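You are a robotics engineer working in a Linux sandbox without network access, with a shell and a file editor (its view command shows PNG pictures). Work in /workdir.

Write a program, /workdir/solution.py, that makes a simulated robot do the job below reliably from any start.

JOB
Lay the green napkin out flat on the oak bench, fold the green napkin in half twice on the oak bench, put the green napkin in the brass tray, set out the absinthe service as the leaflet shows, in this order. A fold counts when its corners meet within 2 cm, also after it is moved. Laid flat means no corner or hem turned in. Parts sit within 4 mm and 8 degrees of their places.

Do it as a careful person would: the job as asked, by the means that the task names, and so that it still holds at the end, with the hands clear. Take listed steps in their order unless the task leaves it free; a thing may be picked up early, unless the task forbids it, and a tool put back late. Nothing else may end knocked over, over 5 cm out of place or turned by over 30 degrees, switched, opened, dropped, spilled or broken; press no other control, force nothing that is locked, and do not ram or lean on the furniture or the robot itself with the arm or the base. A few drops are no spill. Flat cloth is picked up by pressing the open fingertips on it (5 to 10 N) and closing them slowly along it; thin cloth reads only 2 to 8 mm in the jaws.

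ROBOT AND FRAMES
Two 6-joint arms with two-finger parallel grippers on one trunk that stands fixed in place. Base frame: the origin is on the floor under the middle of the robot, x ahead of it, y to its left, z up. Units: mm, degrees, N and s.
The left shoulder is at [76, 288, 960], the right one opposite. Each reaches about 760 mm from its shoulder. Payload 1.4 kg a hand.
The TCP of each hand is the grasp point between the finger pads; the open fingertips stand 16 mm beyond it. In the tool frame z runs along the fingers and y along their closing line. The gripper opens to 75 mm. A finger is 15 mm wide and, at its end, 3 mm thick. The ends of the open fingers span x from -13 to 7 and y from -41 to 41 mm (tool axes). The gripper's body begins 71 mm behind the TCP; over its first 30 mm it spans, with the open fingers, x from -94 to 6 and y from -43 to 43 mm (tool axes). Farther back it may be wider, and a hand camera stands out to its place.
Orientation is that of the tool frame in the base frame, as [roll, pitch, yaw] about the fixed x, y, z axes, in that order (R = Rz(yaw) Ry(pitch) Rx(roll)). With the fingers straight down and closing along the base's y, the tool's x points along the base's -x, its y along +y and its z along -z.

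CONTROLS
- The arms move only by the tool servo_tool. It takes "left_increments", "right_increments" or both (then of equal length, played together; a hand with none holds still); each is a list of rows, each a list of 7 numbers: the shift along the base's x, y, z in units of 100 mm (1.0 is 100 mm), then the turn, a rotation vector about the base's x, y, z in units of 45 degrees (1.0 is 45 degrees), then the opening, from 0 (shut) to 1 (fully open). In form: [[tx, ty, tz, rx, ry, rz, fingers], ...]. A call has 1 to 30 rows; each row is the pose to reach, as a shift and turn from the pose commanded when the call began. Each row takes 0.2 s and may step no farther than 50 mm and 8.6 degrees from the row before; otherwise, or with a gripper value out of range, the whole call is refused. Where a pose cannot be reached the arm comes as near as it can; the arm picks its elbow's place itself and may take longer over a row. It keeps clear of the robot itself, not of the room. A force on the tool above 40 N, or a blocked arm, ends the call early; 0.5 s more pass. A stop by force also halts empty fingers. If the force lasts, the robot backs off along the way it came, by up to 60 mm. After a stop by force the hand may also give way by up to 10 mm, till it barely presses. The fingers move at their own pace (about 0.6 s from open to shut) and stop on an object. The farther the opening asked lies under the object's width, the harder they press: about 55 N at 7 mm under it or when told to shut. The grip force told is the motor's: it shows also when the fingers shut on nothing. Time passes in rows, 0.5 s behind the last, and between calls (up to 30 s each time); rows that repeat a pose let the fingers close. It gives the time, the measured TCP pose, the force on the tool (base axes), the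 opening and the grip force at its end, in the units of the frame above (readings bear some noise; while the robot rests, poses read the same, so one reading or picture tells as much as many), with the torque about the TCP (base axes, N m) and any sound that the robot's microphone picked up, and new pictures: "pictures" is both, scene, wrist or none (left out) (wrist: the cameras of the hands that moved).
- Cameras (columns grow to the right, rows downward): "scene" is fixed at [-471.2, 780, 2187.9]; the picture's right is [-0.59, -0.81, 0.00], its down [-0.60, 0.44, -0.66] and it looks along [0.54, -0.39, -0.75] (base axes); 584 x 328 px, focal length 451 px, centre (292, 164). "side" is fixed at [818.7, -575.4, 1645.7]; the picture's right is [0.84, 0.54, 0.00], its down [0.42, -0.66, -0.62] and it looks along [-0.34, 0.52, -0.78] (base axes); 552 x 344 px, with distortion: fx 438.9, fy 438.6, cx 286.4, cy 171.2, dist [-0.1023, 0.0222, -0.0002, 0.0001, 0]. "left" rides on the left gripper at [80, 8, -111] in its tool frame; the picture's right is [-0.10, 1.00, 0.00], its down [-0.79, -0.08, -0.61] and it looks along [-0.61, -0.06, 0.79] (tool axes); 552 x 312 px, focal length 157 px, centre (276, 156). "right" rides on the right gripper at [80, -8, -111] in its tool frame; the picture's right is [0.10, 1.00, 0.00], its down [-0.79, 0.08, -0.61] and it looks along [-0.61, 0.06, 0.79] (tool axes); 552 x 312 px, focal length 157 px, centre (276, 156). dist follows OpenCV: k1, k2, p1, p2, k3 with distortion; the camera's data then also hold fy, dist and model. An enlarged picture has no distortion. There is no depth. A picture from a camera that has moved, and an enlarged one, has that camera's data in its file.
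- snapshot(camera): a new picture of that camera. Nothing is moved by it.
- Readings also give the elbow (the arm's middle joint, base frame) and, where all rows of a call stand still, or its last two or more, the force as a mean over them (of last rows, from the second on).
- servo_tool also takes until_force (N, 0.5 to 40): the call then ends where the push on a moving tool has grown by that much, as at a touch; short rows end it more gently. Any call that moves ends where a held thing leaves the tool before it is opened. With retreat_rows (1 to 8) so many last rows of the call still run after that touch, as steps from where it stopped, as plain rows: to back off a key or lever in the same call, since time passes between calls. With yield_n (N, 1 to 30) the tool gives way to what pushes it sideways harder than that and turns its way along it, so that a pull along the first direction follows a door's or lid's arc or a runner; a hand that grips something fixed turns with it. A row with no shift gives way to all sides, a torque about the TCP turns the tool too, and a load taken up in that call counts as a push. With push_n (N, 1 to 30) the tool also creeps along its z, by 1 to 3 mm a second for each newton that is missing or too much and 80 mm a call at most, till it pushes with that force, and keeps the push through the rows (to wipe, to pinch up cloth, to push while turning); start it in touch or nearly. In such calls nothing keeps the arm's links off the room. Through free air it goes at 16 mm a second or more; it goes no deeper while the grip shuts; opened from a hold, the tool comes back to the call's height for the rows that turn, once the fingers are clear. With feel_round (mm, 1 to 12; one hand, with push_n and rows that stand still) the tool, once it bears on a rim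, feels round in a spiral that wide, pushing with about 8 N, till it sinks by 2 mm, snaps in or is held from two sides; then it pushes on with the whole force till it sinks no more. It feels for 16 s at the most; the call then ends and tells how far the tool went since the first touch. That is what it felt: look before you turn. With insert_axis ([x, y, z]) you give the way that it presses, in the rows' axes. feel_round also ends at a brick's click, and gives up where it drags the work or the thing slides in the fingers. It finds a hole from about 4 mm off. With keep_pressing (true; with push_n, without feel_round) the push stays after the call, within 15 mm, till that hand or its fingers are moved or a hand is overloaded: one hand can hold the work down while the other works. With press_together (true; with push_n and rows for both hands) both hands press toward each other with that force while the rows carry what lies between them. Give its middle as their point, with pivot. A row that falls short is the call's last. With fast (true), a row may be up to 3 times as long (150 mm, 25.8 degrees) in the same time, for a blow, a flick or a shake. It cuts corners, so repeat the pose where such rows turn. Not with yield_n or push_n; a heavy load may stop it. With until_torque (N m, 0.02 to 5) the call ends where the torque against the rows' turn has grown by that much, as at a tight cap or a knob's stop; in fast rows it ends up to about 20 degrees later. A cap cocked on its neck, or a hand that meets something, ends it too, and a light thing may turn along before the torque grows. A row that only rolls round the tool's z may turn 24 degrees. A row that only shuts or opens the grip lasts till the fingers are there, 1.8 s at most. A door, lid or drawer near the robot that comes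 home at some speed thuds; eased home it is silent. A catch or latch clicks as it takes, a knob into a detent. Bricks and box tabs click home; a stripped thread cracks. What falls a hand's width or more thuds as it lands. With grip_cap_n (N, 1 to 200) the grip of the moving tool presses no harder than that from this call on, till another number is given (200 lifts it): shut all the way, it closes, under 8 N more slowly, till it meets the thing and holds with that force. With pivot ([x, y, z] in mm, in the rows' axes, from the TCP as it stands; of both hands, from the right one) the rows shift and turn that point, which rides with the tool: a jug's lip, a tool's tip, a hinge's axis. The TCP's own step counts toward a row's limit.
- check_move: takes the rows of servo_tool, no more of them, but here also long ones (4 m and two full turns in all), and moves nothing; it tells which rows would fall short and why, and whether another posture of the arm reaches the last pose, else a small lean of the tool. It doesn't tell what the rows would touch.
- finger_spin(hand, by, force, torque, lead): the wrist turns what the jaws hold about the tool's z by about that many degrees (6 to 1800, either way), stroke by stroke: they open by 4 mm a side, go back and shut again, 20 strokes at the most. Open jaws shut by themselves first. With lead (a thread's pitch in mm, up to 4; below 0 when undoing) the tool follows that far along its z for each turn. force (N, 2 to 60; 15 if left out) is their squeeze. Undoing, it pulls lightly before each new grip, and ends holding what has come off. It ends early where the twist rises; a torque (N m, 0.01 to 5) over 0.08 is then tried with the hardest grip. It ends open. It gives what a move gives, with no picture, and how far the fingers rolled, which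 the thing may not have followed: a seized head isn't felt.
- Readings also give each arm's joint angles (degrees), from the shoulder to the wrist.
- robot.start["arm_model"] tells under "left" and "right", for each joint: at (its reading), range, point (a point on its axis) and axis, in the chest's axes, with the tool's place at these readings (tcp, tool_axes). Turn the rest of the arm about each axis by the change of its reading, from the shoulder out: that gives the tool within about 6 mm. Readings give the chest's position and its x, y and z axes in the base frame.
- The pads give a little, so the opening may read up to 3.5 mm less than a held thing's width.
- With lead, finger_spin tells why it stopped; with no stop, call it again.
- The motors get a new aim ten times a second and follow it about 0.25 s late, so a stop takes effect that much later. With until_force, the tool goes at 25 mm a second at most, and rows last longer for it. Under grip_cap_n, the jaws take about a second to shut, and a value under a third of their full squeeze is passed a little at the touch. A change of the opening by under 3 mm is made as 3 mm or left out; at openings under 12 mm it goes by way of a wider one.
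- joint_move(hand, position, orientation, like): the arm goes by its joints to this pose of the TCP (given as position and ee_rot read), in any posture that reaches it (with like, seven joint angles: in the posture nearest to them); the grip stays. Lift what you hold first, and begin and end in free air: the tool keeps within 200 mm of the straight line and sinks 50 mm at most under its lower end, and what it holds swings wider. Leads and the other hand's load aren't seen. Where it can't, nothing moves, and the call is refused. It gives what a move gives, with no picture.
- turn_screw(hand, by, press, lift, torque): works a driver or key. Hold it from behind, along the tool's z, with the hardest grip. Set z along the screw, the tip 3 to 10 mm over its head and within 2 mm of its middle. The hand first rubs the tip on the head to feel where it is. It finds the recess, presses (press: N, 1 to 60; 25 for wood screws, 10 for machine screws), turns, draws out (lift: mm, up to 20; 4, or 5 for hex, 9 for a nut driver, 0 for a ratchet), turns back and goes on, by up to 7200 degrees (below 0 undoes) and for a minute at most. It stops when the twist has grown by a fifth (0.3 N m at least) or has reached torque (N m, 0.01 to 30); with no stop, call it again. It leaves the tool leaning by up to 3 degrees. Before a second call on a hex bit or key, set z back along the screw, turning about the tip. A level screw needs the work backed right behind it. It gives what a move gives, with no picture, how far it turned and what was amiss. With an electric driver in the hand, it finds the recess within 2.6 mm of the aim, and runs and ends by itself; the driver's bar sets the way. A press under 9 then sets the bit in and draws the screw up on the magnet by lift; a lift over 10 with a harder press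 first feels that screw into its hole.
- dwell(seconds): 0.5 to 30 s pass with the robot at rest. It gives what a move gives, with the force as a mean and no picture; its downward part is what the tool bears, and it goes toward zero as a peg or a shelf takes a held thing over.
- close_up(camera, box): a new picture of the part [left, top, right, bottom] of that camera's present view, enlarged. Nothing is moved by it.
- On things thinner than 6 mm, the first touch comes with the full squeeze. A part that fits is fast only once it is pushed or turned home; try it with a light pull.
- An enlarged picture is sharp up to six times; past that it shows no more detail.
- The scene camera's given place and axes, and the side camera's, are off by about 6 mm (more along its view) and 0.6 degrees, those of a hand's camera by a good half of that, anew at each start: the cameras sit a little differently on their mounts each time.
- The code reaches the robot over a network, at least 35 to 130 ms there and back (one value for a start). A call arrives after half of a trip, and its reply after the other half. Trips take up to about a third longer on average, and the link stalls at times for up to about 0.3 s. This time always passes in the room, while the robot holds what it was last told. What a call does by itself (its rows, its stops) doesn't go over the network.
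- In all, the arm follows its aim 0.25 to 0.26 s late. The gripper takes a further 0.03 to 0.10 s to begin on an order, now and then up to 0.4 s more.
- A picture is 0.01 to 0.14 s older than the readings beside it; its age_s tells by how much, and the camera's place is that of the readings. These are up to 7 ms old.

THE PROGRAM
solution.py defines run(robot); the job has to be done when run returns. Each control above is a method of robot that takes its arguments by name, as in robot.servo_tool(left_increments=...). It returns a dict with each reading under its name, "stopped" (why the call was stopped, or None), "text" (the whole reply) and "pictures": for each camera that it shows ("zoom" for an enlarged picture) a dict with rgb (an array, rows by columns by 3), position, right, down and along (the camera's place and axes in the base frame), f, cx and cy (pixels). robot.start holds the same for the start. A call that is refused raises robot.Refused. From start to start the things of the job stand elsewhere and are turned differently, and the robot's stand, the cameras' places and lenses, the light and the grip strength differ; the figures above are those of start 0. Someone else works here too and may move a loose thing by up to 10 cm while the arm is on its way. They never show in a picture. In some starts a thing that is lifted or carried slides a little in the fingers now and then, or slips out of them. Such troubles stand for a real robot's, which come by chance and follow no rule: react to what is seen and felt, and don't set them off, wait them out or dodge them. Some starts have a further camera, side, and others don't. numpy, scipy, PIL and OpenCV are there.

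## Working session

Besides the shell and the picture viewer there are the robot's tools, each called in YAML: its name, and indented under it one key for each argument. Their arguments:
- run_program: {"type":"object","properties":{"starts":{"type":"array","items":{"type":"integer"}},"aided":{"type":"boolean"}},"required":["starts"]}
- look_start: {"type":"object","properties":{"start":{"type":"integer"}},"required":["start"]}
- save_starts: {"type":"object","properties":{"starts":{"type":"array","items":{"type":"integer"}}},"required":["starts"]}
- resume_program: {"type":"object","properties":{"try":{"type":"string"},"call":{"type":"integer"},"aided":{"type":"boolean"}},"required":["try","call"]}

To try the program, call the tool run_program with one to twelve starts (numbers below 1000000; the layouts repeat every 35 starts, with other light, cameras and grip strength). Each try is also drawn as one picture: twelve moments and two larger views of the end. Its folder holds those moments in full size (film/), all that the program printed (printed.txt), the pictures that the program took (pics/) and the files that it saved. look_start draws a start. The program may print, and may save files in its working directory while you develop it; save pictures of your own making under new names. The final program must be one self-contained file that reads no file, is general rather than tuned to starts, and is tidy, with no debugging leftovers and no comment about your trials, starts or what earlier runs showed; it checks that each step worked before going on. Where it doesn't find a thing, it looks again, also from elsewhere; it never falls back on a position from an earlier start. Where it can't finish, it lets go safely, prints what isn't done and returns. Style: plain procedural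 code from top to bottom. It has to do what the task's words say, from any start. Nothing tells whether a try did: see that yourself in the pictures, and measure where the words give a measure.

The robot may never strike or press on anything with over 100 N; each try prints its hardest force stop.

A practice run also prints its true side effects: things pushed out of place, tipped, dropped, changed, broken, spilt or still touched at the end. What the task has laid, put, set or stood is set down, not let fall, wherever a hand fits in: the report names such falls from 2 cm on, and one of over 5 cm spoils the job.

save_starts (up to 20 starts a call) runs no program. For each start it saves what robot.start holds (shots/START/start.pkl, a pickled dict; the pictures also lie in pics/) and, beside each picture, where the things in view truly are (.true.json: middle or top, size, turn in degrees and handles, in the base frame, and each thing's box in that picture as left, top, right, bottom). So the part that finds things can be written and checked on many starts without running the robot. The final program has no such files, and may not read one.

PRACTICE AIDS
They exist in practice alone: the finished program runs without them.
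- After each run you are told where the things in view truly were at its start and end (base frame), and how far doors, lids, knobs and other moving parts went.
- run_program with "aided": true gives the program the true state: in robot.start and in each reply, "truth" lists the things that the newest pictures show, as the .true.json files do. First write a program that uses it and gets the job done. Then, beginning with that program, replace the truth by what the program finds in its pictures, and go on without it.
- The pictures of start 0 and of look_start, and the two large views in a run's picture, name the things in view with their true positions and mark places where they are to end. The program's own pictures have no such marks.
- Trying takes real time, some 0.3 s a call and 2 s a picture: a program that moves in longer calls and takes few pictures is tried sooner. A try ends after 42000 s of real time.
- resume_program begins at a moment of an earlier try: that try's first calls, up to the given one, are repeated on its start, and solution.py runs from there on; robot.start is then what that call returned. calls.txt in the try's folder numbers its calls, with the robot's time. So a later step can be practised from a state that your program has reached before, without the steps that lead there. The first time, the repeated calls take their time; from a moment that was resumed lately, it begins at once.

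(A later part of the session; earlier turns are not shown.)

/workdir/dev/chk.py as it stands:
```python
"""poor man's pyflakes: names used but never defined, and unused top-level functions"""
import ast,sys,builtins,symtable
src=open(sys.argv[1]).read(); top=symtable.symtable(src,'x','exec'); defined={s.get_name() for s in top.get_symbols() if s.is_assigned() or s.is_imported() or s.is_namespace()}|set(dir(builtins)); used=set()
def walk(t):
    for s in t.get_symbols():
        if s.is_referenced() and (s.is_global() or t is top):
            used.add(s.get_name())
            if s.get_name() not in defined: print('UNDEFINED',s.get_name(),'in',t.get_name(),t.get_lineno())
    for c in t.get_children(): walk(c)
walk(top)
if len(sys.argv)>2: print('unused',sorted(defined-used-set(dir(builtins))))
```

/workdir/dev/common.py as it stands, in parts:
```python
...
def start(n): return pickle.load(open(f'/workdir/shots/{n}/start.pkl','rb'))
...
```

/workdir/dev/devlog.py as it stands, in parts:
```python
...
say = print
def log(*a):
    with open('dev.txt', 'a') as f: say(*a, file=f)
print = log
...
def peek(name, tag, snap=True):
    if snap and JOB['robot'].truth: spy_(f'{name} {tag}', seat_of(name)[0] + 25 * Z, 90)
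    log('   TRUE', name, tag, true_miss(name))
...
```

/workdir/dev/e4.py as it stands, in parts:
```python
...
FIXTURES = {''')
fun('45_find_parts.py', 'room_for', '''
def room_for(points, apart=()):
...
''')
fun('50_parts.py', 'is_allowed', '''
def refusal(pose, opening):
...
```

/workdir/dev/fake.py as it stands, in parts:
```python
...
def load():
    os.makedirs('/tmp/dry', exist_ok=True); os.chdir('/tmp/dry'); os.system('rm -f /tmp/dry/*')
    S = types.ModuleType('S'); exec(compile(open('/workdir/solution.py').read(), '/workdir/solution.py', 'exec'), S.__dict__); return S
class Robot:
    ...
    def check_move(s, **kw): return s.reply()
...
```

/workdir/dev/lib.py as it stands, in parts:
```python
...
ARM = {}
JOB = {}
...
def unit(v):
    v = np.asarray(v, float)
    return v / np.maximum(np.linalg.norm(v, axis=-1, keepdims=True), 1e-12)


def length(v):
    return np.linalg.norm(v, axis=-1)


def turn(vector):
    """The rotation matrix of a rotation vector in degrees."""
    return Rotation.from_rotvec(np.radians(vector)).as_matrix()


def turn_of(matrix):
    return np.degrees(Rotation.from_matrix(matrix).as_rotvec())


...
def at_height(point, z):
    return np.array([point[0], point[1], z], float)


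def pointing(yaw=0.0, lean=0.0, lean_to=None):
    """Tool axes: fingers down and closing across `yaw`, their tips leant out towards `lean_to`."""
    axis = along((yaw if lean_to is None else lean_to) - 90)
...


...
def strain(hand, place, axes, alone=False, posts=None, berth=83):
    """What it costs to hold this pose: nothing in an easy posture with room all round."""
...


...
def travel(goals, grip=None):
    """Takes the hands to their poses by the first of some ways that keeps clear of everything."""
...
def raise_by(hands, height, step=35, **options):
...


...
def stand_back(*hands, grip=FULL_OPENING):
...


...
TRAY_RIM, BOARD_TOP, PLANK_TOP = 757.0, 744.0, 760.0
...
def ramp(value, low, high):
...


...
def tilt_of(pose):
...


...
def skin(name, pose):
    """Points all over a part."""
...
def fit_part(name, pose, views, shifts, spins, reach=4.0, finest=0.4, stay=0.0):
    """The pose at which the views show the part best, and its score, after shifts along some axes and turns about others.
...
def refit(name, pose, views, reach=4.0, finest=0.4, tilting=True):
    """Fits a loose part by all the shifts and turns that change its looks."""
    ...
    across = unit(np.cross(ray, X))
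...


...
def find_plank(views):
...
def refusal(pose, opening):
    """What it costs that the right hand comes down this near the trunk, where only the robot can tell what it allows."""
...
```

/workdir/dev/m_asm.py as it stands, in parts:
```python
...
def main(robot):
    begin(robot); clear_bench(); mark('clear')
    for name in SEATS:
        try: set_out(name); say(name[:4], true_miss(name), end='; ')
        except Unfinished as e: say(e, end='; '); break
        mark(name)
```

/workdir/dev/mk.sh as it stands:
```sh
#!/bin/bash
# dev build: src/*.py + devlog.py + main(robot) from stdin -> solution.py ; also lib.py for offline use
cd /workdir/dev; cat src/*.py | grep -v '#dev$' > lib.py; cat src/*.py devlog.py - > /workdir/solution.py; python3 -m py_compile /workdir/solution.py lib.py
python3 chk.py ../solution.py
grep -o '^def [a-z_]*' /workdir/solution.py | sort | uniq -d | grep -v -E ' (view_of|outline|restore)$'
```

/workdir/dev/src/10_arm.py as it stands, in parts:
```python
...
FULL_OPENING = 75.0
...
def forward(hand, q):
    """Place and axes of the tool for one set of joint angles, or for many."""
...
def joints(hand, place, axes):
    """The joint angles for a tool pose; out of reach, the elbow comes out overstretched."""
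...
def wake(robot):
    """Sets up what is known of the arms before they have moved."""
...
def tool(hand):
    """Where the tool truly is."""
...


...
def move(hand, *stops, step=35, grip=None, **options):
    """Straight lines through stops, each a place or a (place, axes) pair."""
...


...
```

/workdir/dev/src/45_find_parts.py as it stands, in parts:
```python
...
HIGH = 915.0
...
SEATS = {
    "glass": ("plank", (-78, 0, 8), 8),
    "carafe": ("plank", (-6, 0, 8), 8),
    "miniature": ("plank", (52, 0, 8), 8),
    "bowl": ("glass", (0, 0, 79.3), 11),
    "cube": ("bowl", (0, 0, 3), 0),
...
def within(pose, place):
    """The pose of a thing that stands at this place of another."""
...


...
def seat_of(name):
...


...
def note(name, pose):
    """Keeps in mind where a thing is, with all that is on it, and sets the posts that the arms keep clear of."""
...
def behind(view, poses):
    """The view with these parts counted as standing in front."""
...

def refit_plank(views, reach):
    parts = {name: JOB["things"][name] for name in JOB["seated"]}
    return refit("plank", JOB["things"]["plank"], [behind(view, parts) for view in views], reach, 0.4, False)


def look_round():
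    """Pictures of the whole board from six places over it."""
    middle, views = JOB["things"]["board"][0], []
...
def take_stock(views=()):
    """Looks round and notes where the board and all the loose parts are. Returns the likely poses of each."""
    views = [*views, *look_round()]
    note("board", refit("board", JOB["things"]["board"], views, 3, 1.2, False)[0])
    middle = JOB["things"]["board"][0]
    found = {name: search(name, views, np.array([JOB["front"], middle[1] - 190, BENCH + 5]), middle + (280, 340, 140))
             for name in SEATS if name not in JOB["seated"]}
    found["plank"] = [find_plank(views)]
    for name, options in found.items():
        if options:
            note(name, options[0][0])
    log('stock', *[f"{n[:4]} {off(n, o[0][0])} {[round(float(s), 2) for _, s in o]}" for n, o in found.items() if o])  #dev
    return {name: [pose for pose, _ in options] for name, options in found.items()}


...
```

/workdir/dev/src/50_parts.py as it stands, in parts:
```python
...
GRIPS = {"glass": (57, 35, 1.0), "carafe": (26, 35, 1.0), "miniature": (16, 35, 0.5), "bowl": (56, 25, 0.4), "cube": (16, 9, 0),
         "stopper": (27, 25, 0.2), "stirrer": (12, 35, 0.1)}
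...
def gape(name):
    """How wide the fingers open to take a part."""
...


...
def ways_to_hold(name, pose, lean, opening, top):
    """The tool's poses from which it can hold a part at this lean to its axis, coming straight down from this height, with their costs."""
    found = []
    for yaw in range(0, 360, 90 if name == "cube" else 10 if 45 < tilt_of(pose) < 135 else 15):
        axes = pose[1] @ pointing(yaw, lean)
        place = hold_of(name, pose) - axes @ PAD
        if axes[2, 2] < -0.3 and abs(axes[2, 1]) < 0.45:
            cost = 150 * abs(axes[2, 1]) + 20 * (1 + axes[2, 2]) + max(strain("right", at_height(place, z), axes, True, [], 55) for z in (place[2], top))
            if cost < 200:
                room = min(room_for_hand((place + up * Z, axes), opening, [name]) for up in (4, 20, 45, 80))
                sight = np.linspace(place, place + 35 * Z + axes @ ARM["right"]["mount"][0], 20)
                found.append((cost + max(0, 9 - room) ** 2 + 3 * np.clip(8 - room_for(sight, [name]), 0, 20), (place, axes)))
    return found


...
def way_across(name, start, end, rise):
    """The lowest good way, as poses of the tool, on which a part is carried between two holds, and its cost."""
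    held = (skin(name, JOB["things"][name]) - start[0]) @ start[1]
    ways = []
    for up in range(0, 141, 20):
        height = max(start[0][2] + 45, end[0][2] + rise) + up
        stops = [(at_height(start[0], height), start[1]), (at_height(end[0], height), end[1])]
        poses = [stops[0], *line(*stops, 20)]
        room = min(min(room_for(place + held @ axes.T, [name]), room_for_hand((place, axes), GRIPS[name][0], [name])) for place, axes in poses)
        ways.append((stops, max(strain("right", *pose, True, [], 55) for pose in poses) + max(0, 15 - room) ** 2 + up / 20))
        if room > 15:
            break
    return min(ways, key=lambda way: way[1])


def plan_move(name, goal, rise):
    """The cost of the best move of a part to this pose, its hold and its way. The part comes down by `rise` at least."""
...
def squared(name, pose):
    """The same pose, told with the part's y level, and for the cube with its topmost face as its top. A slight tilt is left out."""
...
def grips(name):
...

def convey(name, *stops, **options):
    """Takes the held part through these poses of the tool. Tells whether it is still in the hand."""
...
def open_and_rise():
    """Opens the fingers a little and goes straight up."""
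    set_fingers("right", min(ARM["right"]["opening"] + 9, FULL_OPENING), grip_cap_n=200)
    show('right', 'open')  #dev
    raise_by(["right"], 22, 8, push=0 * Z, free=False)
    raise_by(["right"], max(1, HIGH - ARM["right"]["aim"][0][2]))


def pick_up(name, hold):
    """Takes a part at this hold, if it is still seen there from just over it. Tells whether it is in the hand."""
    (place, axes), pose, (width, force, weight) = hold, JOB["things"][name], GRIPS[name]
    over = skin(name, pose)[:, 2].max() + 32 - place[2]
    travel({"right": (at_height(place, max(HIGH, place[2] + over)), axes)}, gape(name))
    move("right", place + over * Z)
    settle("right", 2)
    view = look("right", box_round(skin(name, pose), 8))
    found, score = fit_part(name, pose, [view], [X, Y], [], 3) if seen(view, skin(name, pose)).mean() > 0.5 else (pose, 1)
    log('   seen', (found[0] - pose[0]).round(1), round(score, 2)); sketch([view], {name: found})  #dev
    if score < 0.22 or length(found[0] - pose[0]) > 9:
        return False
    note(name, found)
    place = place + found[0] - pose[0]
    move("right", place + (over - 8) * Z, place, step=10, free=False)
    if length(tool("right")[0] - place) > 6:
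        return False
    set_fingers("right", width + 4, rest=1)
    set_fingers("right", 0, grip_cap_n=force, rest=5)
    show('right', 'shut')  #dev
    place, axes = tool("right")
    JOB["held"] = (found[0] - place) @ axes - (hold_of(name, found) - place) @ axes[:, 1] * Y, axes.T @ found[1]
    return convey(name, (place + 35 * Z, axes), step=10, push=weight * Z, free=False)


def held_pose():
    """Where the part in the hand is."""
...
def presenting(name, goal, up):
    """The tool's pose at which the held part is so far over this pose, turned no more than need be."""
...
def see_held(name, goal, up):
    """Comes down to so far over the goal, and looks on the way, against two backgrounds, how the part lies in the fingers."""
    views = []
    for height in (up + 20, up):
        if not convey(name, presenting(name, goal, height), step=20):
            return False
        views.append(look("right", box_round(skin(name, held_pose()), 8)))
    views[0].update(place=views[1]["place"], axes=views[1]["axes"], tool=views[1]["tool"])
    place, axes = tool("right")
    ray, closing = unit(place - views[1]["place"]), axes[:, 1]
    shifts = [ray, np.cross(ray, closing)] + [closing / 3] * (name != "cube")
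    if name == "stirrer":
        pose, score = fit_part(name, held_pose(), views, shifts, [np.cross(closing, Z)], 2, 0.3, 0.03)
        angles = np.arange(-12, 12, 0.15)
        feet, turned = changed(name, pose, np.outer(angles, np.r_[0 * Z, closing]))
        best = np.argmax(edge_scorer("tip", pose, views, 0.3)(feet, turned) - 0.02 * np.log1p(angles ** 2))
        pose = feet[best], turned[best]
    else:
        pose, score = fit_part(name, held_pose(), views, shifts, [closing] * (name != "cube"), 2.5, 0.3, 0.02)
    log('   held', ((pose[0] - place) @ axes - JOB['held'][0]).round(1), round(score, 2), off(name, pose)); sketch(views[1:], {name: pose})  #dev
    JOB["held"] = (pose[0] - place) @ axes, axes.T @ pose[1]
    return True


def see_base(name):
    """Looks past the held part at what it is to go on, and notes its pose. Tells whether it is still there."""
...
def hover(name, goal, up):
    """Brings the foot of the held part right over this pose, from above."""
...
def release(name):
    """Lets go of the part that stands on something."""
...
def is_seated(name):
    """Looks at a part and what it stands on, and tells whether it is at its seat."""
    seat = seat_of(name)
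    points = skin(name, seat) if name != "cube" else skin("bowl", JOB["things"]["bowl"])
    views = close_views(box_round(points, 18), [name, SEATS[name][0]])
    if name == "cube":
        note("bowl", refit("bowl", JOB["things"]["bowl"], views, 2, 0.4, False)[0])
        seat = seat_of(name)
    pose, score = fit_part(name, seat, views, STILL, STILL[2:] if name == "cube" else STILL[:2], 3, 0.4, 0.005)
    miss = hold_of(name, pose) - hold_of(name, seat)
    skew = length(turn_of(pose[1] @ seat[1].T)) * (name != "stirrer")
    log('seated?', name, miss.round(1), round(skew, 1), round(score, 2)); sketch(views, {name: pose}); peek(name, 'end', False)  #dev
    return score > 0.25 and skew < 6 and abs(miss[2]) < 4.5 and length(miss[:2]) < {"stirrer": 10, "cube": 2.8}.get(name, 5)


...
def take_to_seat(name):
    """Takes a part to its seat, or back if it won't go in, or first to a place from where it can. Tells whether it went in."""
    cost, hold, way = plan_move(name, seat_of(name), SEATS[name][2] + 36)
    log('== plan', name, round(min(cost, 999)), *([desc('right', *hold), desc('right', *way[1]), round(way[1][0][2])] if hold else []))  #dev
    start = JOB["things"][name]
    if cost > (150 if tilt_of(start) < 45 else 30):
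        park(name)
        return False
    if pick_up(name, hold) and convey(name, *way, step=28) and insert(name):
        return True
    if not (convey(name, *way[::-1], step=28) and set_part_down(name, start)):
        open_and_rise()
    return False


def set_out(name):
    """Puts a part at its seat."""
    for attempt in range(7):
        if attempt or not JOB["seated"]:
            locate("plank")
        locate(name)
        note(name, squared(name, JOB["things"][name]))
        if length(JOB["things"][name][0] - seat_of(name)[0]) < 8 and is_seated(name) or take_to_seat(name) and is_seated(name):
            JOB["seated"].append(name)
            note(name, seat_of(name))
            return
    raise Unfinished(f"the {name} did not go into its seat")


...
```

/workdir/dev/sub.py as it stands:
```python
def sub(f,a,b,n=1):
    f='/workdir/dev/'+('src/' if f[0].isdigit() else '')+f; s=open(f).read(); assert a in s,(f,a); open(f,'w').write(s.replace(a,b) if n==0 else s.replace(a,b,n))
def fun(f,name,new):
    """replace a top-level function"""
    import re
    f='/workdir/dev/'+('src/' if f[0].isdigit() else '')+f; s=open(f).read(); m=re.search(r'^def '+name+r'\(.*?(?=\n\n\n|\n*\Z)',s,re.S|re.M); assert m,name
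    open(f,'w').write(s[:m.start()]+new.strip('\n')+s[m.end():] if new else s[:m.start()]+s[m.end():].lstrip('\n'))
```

```bash
cd /workdir/dev; ls ../runs/097_start342/s*.png | tail -14 | tr '\n' ' '; sed -n '/mark cube/,$p' ../runs/097_start324/dev.txt | cut -c1-170; python - <<'EOF'
import pickle
d=pickle.load(open('/workdir/runs/097_start342/log.pkl','rb'))
for i in range(318,336):
    n,kw,r,_=d['log'][i]; T={t['name']:t for t in r.get('truth',[])}
    print(i,n,r.get('right_force'),r.get('right_position'),[x for x in r['text'].split('\n') if 'sound' in x or 'click' in x],[(T[k]['centre'],T[k]['tilt']) for k in ('small carafe','carafe stopper') if k in T])
EOF
```

```text
../runs/097_start342/s0185.png ../runs/097_start342/s0187.png ../runs/097_start342/s0233.png ../runs/097_start342/s0235.png ../runs/097_start342/s0263.png ../runs/097_start342/s0265.png ../runs/097_start342/s0293.png ../runs/097_start342/s0294.png ../runs/097_start342/s0322.png ../runs/097_start342/s0324.png ../runs/097_start342/s0336.png ../runs/097_start342/s0338.png ../runs/097_start342/s0346.png ../runs/097_start342/s0348.png == mark cube call 258 t=475.3 real 470
examine stopper [10.1  1.  -0.8] t2/0 0.68
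== plan stopper 7 right lean 0 body->-180 cam->75 q=[-12.  10. 148.  21.  90.  93.] right lean 0 body->-180 cam->79 q=[  9.  43.  58.  79.  90. 110.] 927
   seen [-14.2 -14.2   0. ] 0.1
open #269 t=493.3 right p=[ 279.3 -301.3  805. ] miss=[ 0.3 -0.9 -0.7] r=0.6 F=[0.9, -1.0, -0.1] open=52.1 gf=0.1
examine plank [10.7  6.6  0.1] t0/0 0.51
examine stopper [ 21.5 -20.3  10.3] t42/0 0.14
stock stop [10.8  2.2 -1.4] t0/0 [0.61, 0.31, 0.31] stir [14.3  3.  -0.7] t0/2 [0.52] plan [10.8  7.3  1.5] t0/0 [0.3]
examine stopper [9.1 2.8 2.1] t2/0 0.72
== plan stopper 7 right lean 0 body->-180 cam->75 q=[  6.   8. 151.  22.  90. 111.] right lean 0 body->-180 cam->78 q=[  9.  43.  57.  80.  90. 110.] 931
   seen [3.  0.8 0. ] 0.49
shut #304 t=559.4 right p=[ 274.7 -237.3  774.6] miss=[-0.1 -0.7 -1. ] r=0.3 F=[0.2, -0.8, 3.3] open=27.0 gf=23.4
   held [-1.   0.1  1.9] 0.51 [10.6  7.7  0. ] t1/0
   base [1.5 0.7 0. ] 0.46 [9.9 8.9 1. ] t0/0
   hover [-0.6  1.7 -0.2] 0.2
   hover [1.7 0.8 0.1] 0.1
   hover [ 0.9  0.6 -0.6] 0.1
   TRUE stopper hover [ 0  2 18]t1
   down [-0.1 -0.6 -0.9] [-0.1, -0.4, 1.8]
   TRUE stopper down [-1  1  0]t1
open #326 t=599.4 right p=[ 515.  -189.9  879.5] miss=[-0.2 -0.1 -2.2] r=0.3 F=[-1.2, 0.3, 1.3] open=35.9 gf=0.2
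seated? stopper [-0.2 -1.4 -1.8] 1.0 0.49
   TRUE stopper end [-1  1  0]t0
== mark stopper call 332 t=610.2 real 588
examine stirrer [20.   3.2  1.4] t7/2 0.60
== plan stirrer 3 right lean 18 body->116 cam->116 q=[ -2.  12. 119.  41. 106.  61.] right lean 20 body->108 cam->108 q=[  3.  42.  55.  78. 109.  74.] 942
   seen [-1.   0.8  0. ] 0.43
shut #342 t=629.4 right p=[ 374.1 -318.3  862.3] miss=[ 0.4 -0.4  1.1] r=0.5 F=[-0.9, -0.7, 1.7] open=11.9 gf=31.5
   held [-0.5  0.5  0.1] 0.59 [12.8  7.   1.2] t0/1
   base [-0.6 -1.1  0. ] 0.48 @[ 519 -298  761] t0
   hover [0.7 1.3 3.4] 0.3
   hover [1.7 0.1 1.5] 0.5
   hover [ 0.  -0.1  0.5] 0.1
   TRUE stirrer hover [ 1 -1 33]t1
   down [-0.8 -0.4 -0.6] [-0.9, 0.7, 1.8]
   TRUE stirrer down [ 0 -1  0]t1
open #362 t=664.0 right p=[ 516.9 -292.7  879.5] miss=[ 0.  -0.  -0.3] r=0.1 F=[0.1, 0.0, 0.6] open=20.8 gf=0.0
seated? stirrer [ 1.9 -3.  -1.7] 0.0 0.44
   TRUE stirrer end [ 1 -2  0]t2
== mark stirrer call 368 t=673.6 real 647
318 servo_tool [1.2, -0.2, -0.4] [512.0, -246.4, 903.6] [] [([517.0, -246.0, 808.0], 0), ([513.0, -248.0, 893.0], 3)]
319 close_up None None [] [([517.0, -246.0, 808.0], 0), ([513.0, -248.0, 893.0], 3)]
320 close_up None None [] [([517.0, -246.0, 808.0], 0), ([513.0, -248.0, 893.0], 3)]
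321 servo_tool [0.7, -0.8, 0.6] [513.7, -244.5, 892.6] [] [([517.0, -246.0, 808.0], 0), ([515.0, -246.0, 882.0], 1)]
322 close_up None None [] [([517.0, -246.0, 808.0], 0), ([515.0, -246.0, 882.0], 1)]
323 servo_tool [0.1, -1.9, 2.6] [515.3, -242.1, 885.3] [] [([518.0, -244.0, 809.0], 2), ([517.0, -243.0, 875.0], 2)]
324 close_up None None [] [([518.0, -244.0, 809.0], 2), ([517.0, -243.0, 875.0], 2)]
325 servo_tool [-0.8, 0.1, -1.9] [514.0, -242.0, 895.0] [] [([515.0, -247.0, 816.0], 3), ([515.0, -244.0, 883.0], 1)]
326 servo_tool [-0.5, 0.3, -2.5] [513.0, -246.5, 916.4] [] [([513.0, -248.0, 837.0], 3), ([514.0, -245.0, 904.0], 1)]
327 close_up None None [] [([513.0, -248.0, 837.0], 3), ([514.0, -245.0, 904.0], 1)]
328 servo_tool [-0.8, 0.5, 0.0] [511.8, -247.8, 900.4] [] [([512.0, -249.0, 823.0], 3), ([513.0, -246.0, 889.0], 1)]
329 close_up None None [] [([512.0, -249.0, 823.0], 3), ([513.0, -246.0, 889.0], 1)]
330 close_up None None [] [([512.0, -249.0, 823.0], 3), ([513.0, -246.0, 889.0], 1)]
331 servo_tool [-1.0, 0.9, 0.3] [513.7, -242.4, 893.2] [] [([515.0, -248.0, 816.0], 5), ([515.0, -243.0, 883.0], 1)]
332 servo_tool [-0.1, -0.5, -2.7] [513.1, -243.2, 897.8] [] [([515.0, -250.0, 819.0], 5), ([514.0, -245.0, 886.0], 1)]
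333 servo_tool [-0.8, -0.1, -0.6] [514.1, -246.3, 894.6] [] [([515.0, -252.0, 817.0], 6), ([515.0, -245.0, 883.0], 2)]
334 servo_tool [-0.5, 0.8, -0.7] [513.2, -245.5, 895.7] [] [([514.0, -251.0, 818.0], 6), ([514.0, -245.0, 884.0], 2)]
335 servo_tool [-0.3, -0.7, -1.5] [514.7, -245.6, 894.1] [] [([516.0, -250.0, 817.0], 6), ([516.0, -244.0, 883.0], 1)]
```

```bash
cd /workdir/dev; cat > m_x.py <<'EOF'
def main(robot):
    wake(robot); stand_back('left', 'right')
    for camside, lean in ((-90, 30), (-90, 10), (-105, 20), (-120, 20), (90, -20), (110, -20)):
            row = []
            for roll in (10, 20, 30, 40):
                axes = turn(roll * Y) @ pointing(camside + 180, lean); lo, hi = 170, 234
                while hi - lo > 2:
                    x = (lo + hi) / 2
                    if refusal((np.array([x + 5., -143, 757]), axes), 32): lo = x
                    else: hi = x
                row.append(hi)
            say('cam', camside, 'lean', lean, row)
EOF
./mk.sh < m_x.py;  python - <<'EOF'
import pickle,re,collections
d=pickle.load(open('/workdir/runs/097_start330/log.pkl','rb'))
print(collections.Counter(r['text'][28:80] for n,kw,r,_ in d['log'] if n=='check_move').most_common(8)); print(d['arm']['right']['offset'])
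EOF
```

```text
[(' row 1, 2, 3, 4 (row 1: joint 6 at its end (1 is at ', 153), ('', 45), (" row 2, 3, 4 (row 2: the arm would meet the robot's ", 29), (" row 3, 4 (row 3: the arm would meet the robot's bod", 7), (' row 1, 2, 3, 4 (row 1: joint 4 at its end (1 is at ', 3), (" row 4 (row 4: the arm would meet the robot's body; ", 3)]
[-0.11560342 -0.4388886  -0.22022817 -1.27781112  1.54129379  0.86602779]
```

run_program:
  starts: [330]
  aided: true

```text
start 330: the program ran to its end; ended at 12 s after 121 calls; force stops 0; side effects: none; picture: runs/098_start330/film.png
truly, at the start (base frame, mm): green napkin middle [449.0, 4.0, 758.0], its own corners [[386.0, 15.0, 736.0], [438.0, -104.0, 736.0], [442.0, 9.0, 806.0], [460.0, 126.0, 736.0]], 18% lying open; oak bench top [537.0, 120.0, 735.0], turned -90.0 degrees; linen tray top [352.0, 366.0, 739.0], turned -99.0 degrees; walnut serving plank middle [484.0, -396.0, 766.0], turned 90.0 degrees; reservoir glass middle [411.0, -159.0, 761.0], turned -166.0 degrees; small carafe middle [348.0, -381.0, 800.0], turned 120.0 degrees; absinthe miniature middle [199.0, -177.0, 750.0], turned -179.0 degrees; dripper bowl middle [270.0, -280.0, 756.0], turned -90.0 degrees; absinthe sugar cube middle [204.0, -309.0, 752.0], turned -35.0 degrees; carafe stopper middle [210.0, -396.0, 759.0], turned 121.0 degrees; stirrer middle [315.0, -479.0, 804.0], turned -90.0 degrees; absinthe board middle [345.0, -365.0, 753.0], turned -90.0 degrees; small wooden bin middle [668.0, -365.0, 772.0], turned -58.0 degrees; brass tray middle [352.0, 366.0, 746.0], turned -99.0 degrees
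truly, at the end (base frame, mm): green napkin middle [449.0, 4.0, 758.0], its own corners [[386.0, 15.0, 736.0], [438.0, -104.0, 736.0], [442.0, 9.0, 806.0], [460.0, 126.0, 736.0]], 18% lying open; oak bench top [537.0, 120.0, 735.0], turned -90.0 degrees; linen tray top [352.0, 366.0, 739.0], turned -99.0 degrees; walnut serving plank middle [484.0, -396.0, 766.0], turned 90.0 degrees; reservoir glass middle [411.0, -159.0, 761.0], turned -166.0 degrees; small carafe middle [348.0, -381.0, 800.0], turned 120.0 degrees; absinthe miniature middle [199.0, -177.0, 750.0], turned -179.0 degrees; dripper bowl middle [270.0, -280.0, 756.0], turned -90.0 degrees; absinthe sugar cube middle [204.0, -309.0, 752.0], turned -35.0 degrees; carafe stopper middle [210.0, -396.0, 759.0], turned 121.0 degrees; stirrer middle [315.0, -479.0, 804.0], turned -90.0 degrees; absinthe board middle [345.0, -365.0, 753.0], turned -90.0 degrees; brass tray middle [352.0, 366.0, 746.0], turned -99.0 degrees; small wooden bin middle [668.0, -365.0, 772.0], turned -58.0 degrees; teal t-shirt middle [533.0, 644.0, 783.0], its own corners (two of the hem, then the upper outer ends) [[541.0, 550.0, 743.0], [513.0, 654.0, 741.0], [662.0, 564.0, 751.0], [473.0, 575.0, 740.0]], the middle of its top edge [565.0, 755.0, 743.0], 12% lying open
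cam -90 lean 30 [216.0, 206.0, 202.0, 200.0]
cam -90 lean 10 [214.0, 204.0, 200.0, 200.0]
cam -105 lean 20 [220.0, 208.0, 202.0, 200.0]
cam -120 lean 20 [220.0, 208.0, 198.0, 196.0]
cam 90 lean -20 [218.0, 214.0, 206.0, 200.0]
cam 110 lean -20 [206.0, 202.0, 200.0, 198.0]
```

```bash
cd /workdir/dev; grep -n "def ramp" -A3 src/*.py; cat > e5.py <<'EOF'
from sub import *
fun('50_parts.py', 'refusal', '''
def over(place, z):
    """The place at this height over another; beside the trunk, a little farther out."""
    return at_height(place, z) + max(0, 222 - place[0]) * ramp(z - place[2], 20, 60) * X


def refusal(pose, opening):
    """What it costs that the right hand comes down this near the trunk, where only the robot can tell what it allows."""
    if min(pose[0][0], within(pose, -150 * Z)[0][0]) > 285:
        return 0
    order = ARM["right"]["order"]
    stops = [pose[0] + (60, 0, 90), over(pose[0], pose[0][2] + 60), pose[0] + 3 * X, pose[0] - 5 * X]
    stops = [joints("right", stop, pose[1]) - ARM["right"]["offset"] for stop in stops]
    (place, axes), (places, all_axes) = forward("right", order), forward("right", [(order + stops[0]) / 2, *stops])
    rows = np.c_[(places - place) / 100, turn_of(all_axes @ axes.T) / 45, np.full(5, opening / FULL_OPENING)]
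    short = JOB["robot"].check_move(right_increments=rows.tolist())["text"].partition("fall short:")[2].partition("(")[0]
    return np.inf if "3" in short or "4" in short else 50 * ("5" in short)
''')
sub('50_parts.py', 'strain("right", at_height(place, z), axes', 'strain("right", over(place, z), axes')
sub('50_parts.py', "[(at_height(start[0], height), start[1]), (at_height(end[0], height), end[1])]", "[(over(start[0], height), start[1]), (over(end[0], height), end[1])]")
sub('50_parts.py', '''    raise_by(["right"], max(1, HIGH - ARM["right"]["aim"][0][2]))''', '''    move("right", over(ARM["right"]["aim"][0], max(HIGH, ARM["right"]["aim"][0][2] + 1)))''')
sub('50_parts.py', '''    over = skin(name, pose)[:, 2].max() + 32 - place[2]
    travel({"right": (at_height(place, max(HIGH, place[2] + over)), axes)}, gape(name))
    move("right", place + over * Z)
''', '''    top = skin(name, pose)[:, 2].max() + 32
    travel({"right": (over(place, max(HIGH, top)), axes)}, gape(name))
    move("right", over(place, top))
''')
sub('50_parts.py', 'move("right", place + (over - 8) * Z, place, step=10', 'move("right", over(place, top - 8), place + 20 * Z, place, step=10')
sub('50_parts.py', '(place + 35 * Z, axes), step=10', '(over(place, place[2] + 35), axes), step=10')
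sub('50_parts.py', '''    shifts = [ray, np.cross(ray, closing)] + [closing / 3] * (name != "cube")
''', '''    shifts = [unit(np.cross(Z, closing))] if name == "cube" else [ray, np.cross(ray, closing), closing / 3]
''')
fun('50_parts.py', 'insert', '''
def press_home(name, goal):
    """Lowers the held part into its seat, and pushes it on if it sticks part of the way in. Returns its miss."""
    sink = SEATS[name][2]
    if sink:
        convey(name, presenting(name, goal, -2.5), step=3, free=False)
    for force in (8, 16, 27):
        height = held_pose()[0][2] - goal[0][2]
        if max(2.5, sink / 3) < height < sink - (1 if name == "stopper" else 2.5):
            convey(name, presenting(name, goal, height), push=-force * Z, free=False, rest=5)
            log('   press', force, (held_pose()[0] - goal[0]).round(1)); peek(name, 'press')  #dev
    return held_pose()[0] - goal[0]


def insert(name):
    """Sets the held part into its seat. Where it catches on the rim, it is pushed aside towards the middle, and is next aimed that way."""
    sink, aside = SEATS[name][2], 0 * Z
    for _ in range(7):
        if not (see_held(name, seat_of(name), sink + 16) and see_base(name)):
            return False
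        goal = seat_of(name)[0] + aside, seat_of(name)[1]
        hover(name, goal, sink + 5 if sink else 3)
        peek(name, 'hover')  #dev
        miss = press_home(name, goal)
        log('   down', miss.round(1), JOB['reply']['right_force']); peek(name, 'down')  #dev
        if not grips(name):
            return False
        if miss[2] < (max(2.5, sink / 3) if sink else 7) and length(miss[:2]) < 4 + sink / 6:
            release(name)
            return True
        aside = 0.7 * aside + unit(miss * (1, 1, 0))
        convey(name, tool("right"), push=GRIPS[name][2] * Z, free=False)
        convey(name, tool("right")[0] + 15 * Z, free=False)
    return False
''')
sub('50_parts.py', '"cube": 2.8}', '"cube": 3.1}')
sub('50_parts.py', '''    cost, hold, way = plan_move(name, seat_of(name), SEATS[name][2] + 36)
''', '''    start = JOB["things"][name]
    cost, hold, way = plan_move(name, seat_of(name), SEATS[name][2] + 36)
''')
sub('50_parts.py', '''    start = JOB["things"][name]
    if cost > (150 if tilt_of(start) < 45 else 30):''', '''    if cost > 300 or name != "stirrer" and start[0][2] < PLANK_TOP + 40 and (cost > 150 or tilt_of(start) > 30):''')
sub('50_parts.py', '''        note(name, squared(name, JOB["things"][name]))
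        if length(JOB["things"][name][0] - seat_of(name)[0]) < 8 and is_seated(name) or take_to_seat(name) and is_seated(name):
''', '''        foot, axes = squared(name, JOB["things"][name])
        near = length(foot - seat_of(name)[0]) < 12
        note(name, (at_height(foot, seat_of(name)[0][2]) if near and name == "cube" else foot, axes))
        if near and is_seated(name) or take_to_seat(name) and is_seated(name):
''')
fun('45_find_parts.py', 'refit_plank', '''
def refit_plank(views, reach):
    pose, parts = JOB["things"]["plank"], {name: JOB["things"][name] for name in JOB["seated"]}
    if parts:
        return fit_part("plank", pose, [behind(view, parts) for view in views], [X, Y], [Z], reach)
    return refit("plank", pose, views, reach, 0.4, False)
''')
sub('45_find_parts.py', '''    found["plank"] = [find_plank(views)]
''', '''    (foot, axes), score = find_plank(views)
    found["plank"] = [((at_height(foot, JOB["things"]["plank"][0][2]) if JOB["seated"] else foot, axes), score)]
''')
EOF
python e5.py; sed -i 's/    begin(robot); clear_bench(); mark/    begin(robot)\n    try: clear_bench()\n    except Unfinished as e: say("clear:", e)\n    mark/' m_asm.py; ./mk.sh < m_asm.py; time python t43.py 0 30 2>&1 | cut -c1-250
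```

```text
src/22_scene.py:51:def ramp(value, low, high):
src/22_scene.py-52-    return np.clip((value - low) / (high - low), 0, 1)
src/22_scene.py-53-
src/22_scene.py-54-
0 7 44 1 14 35 7 2 9s
30 1 1 6 21 86 7 1 8s
real	0m17.213s
user	0m17.339s
sys	0m0.068s
```

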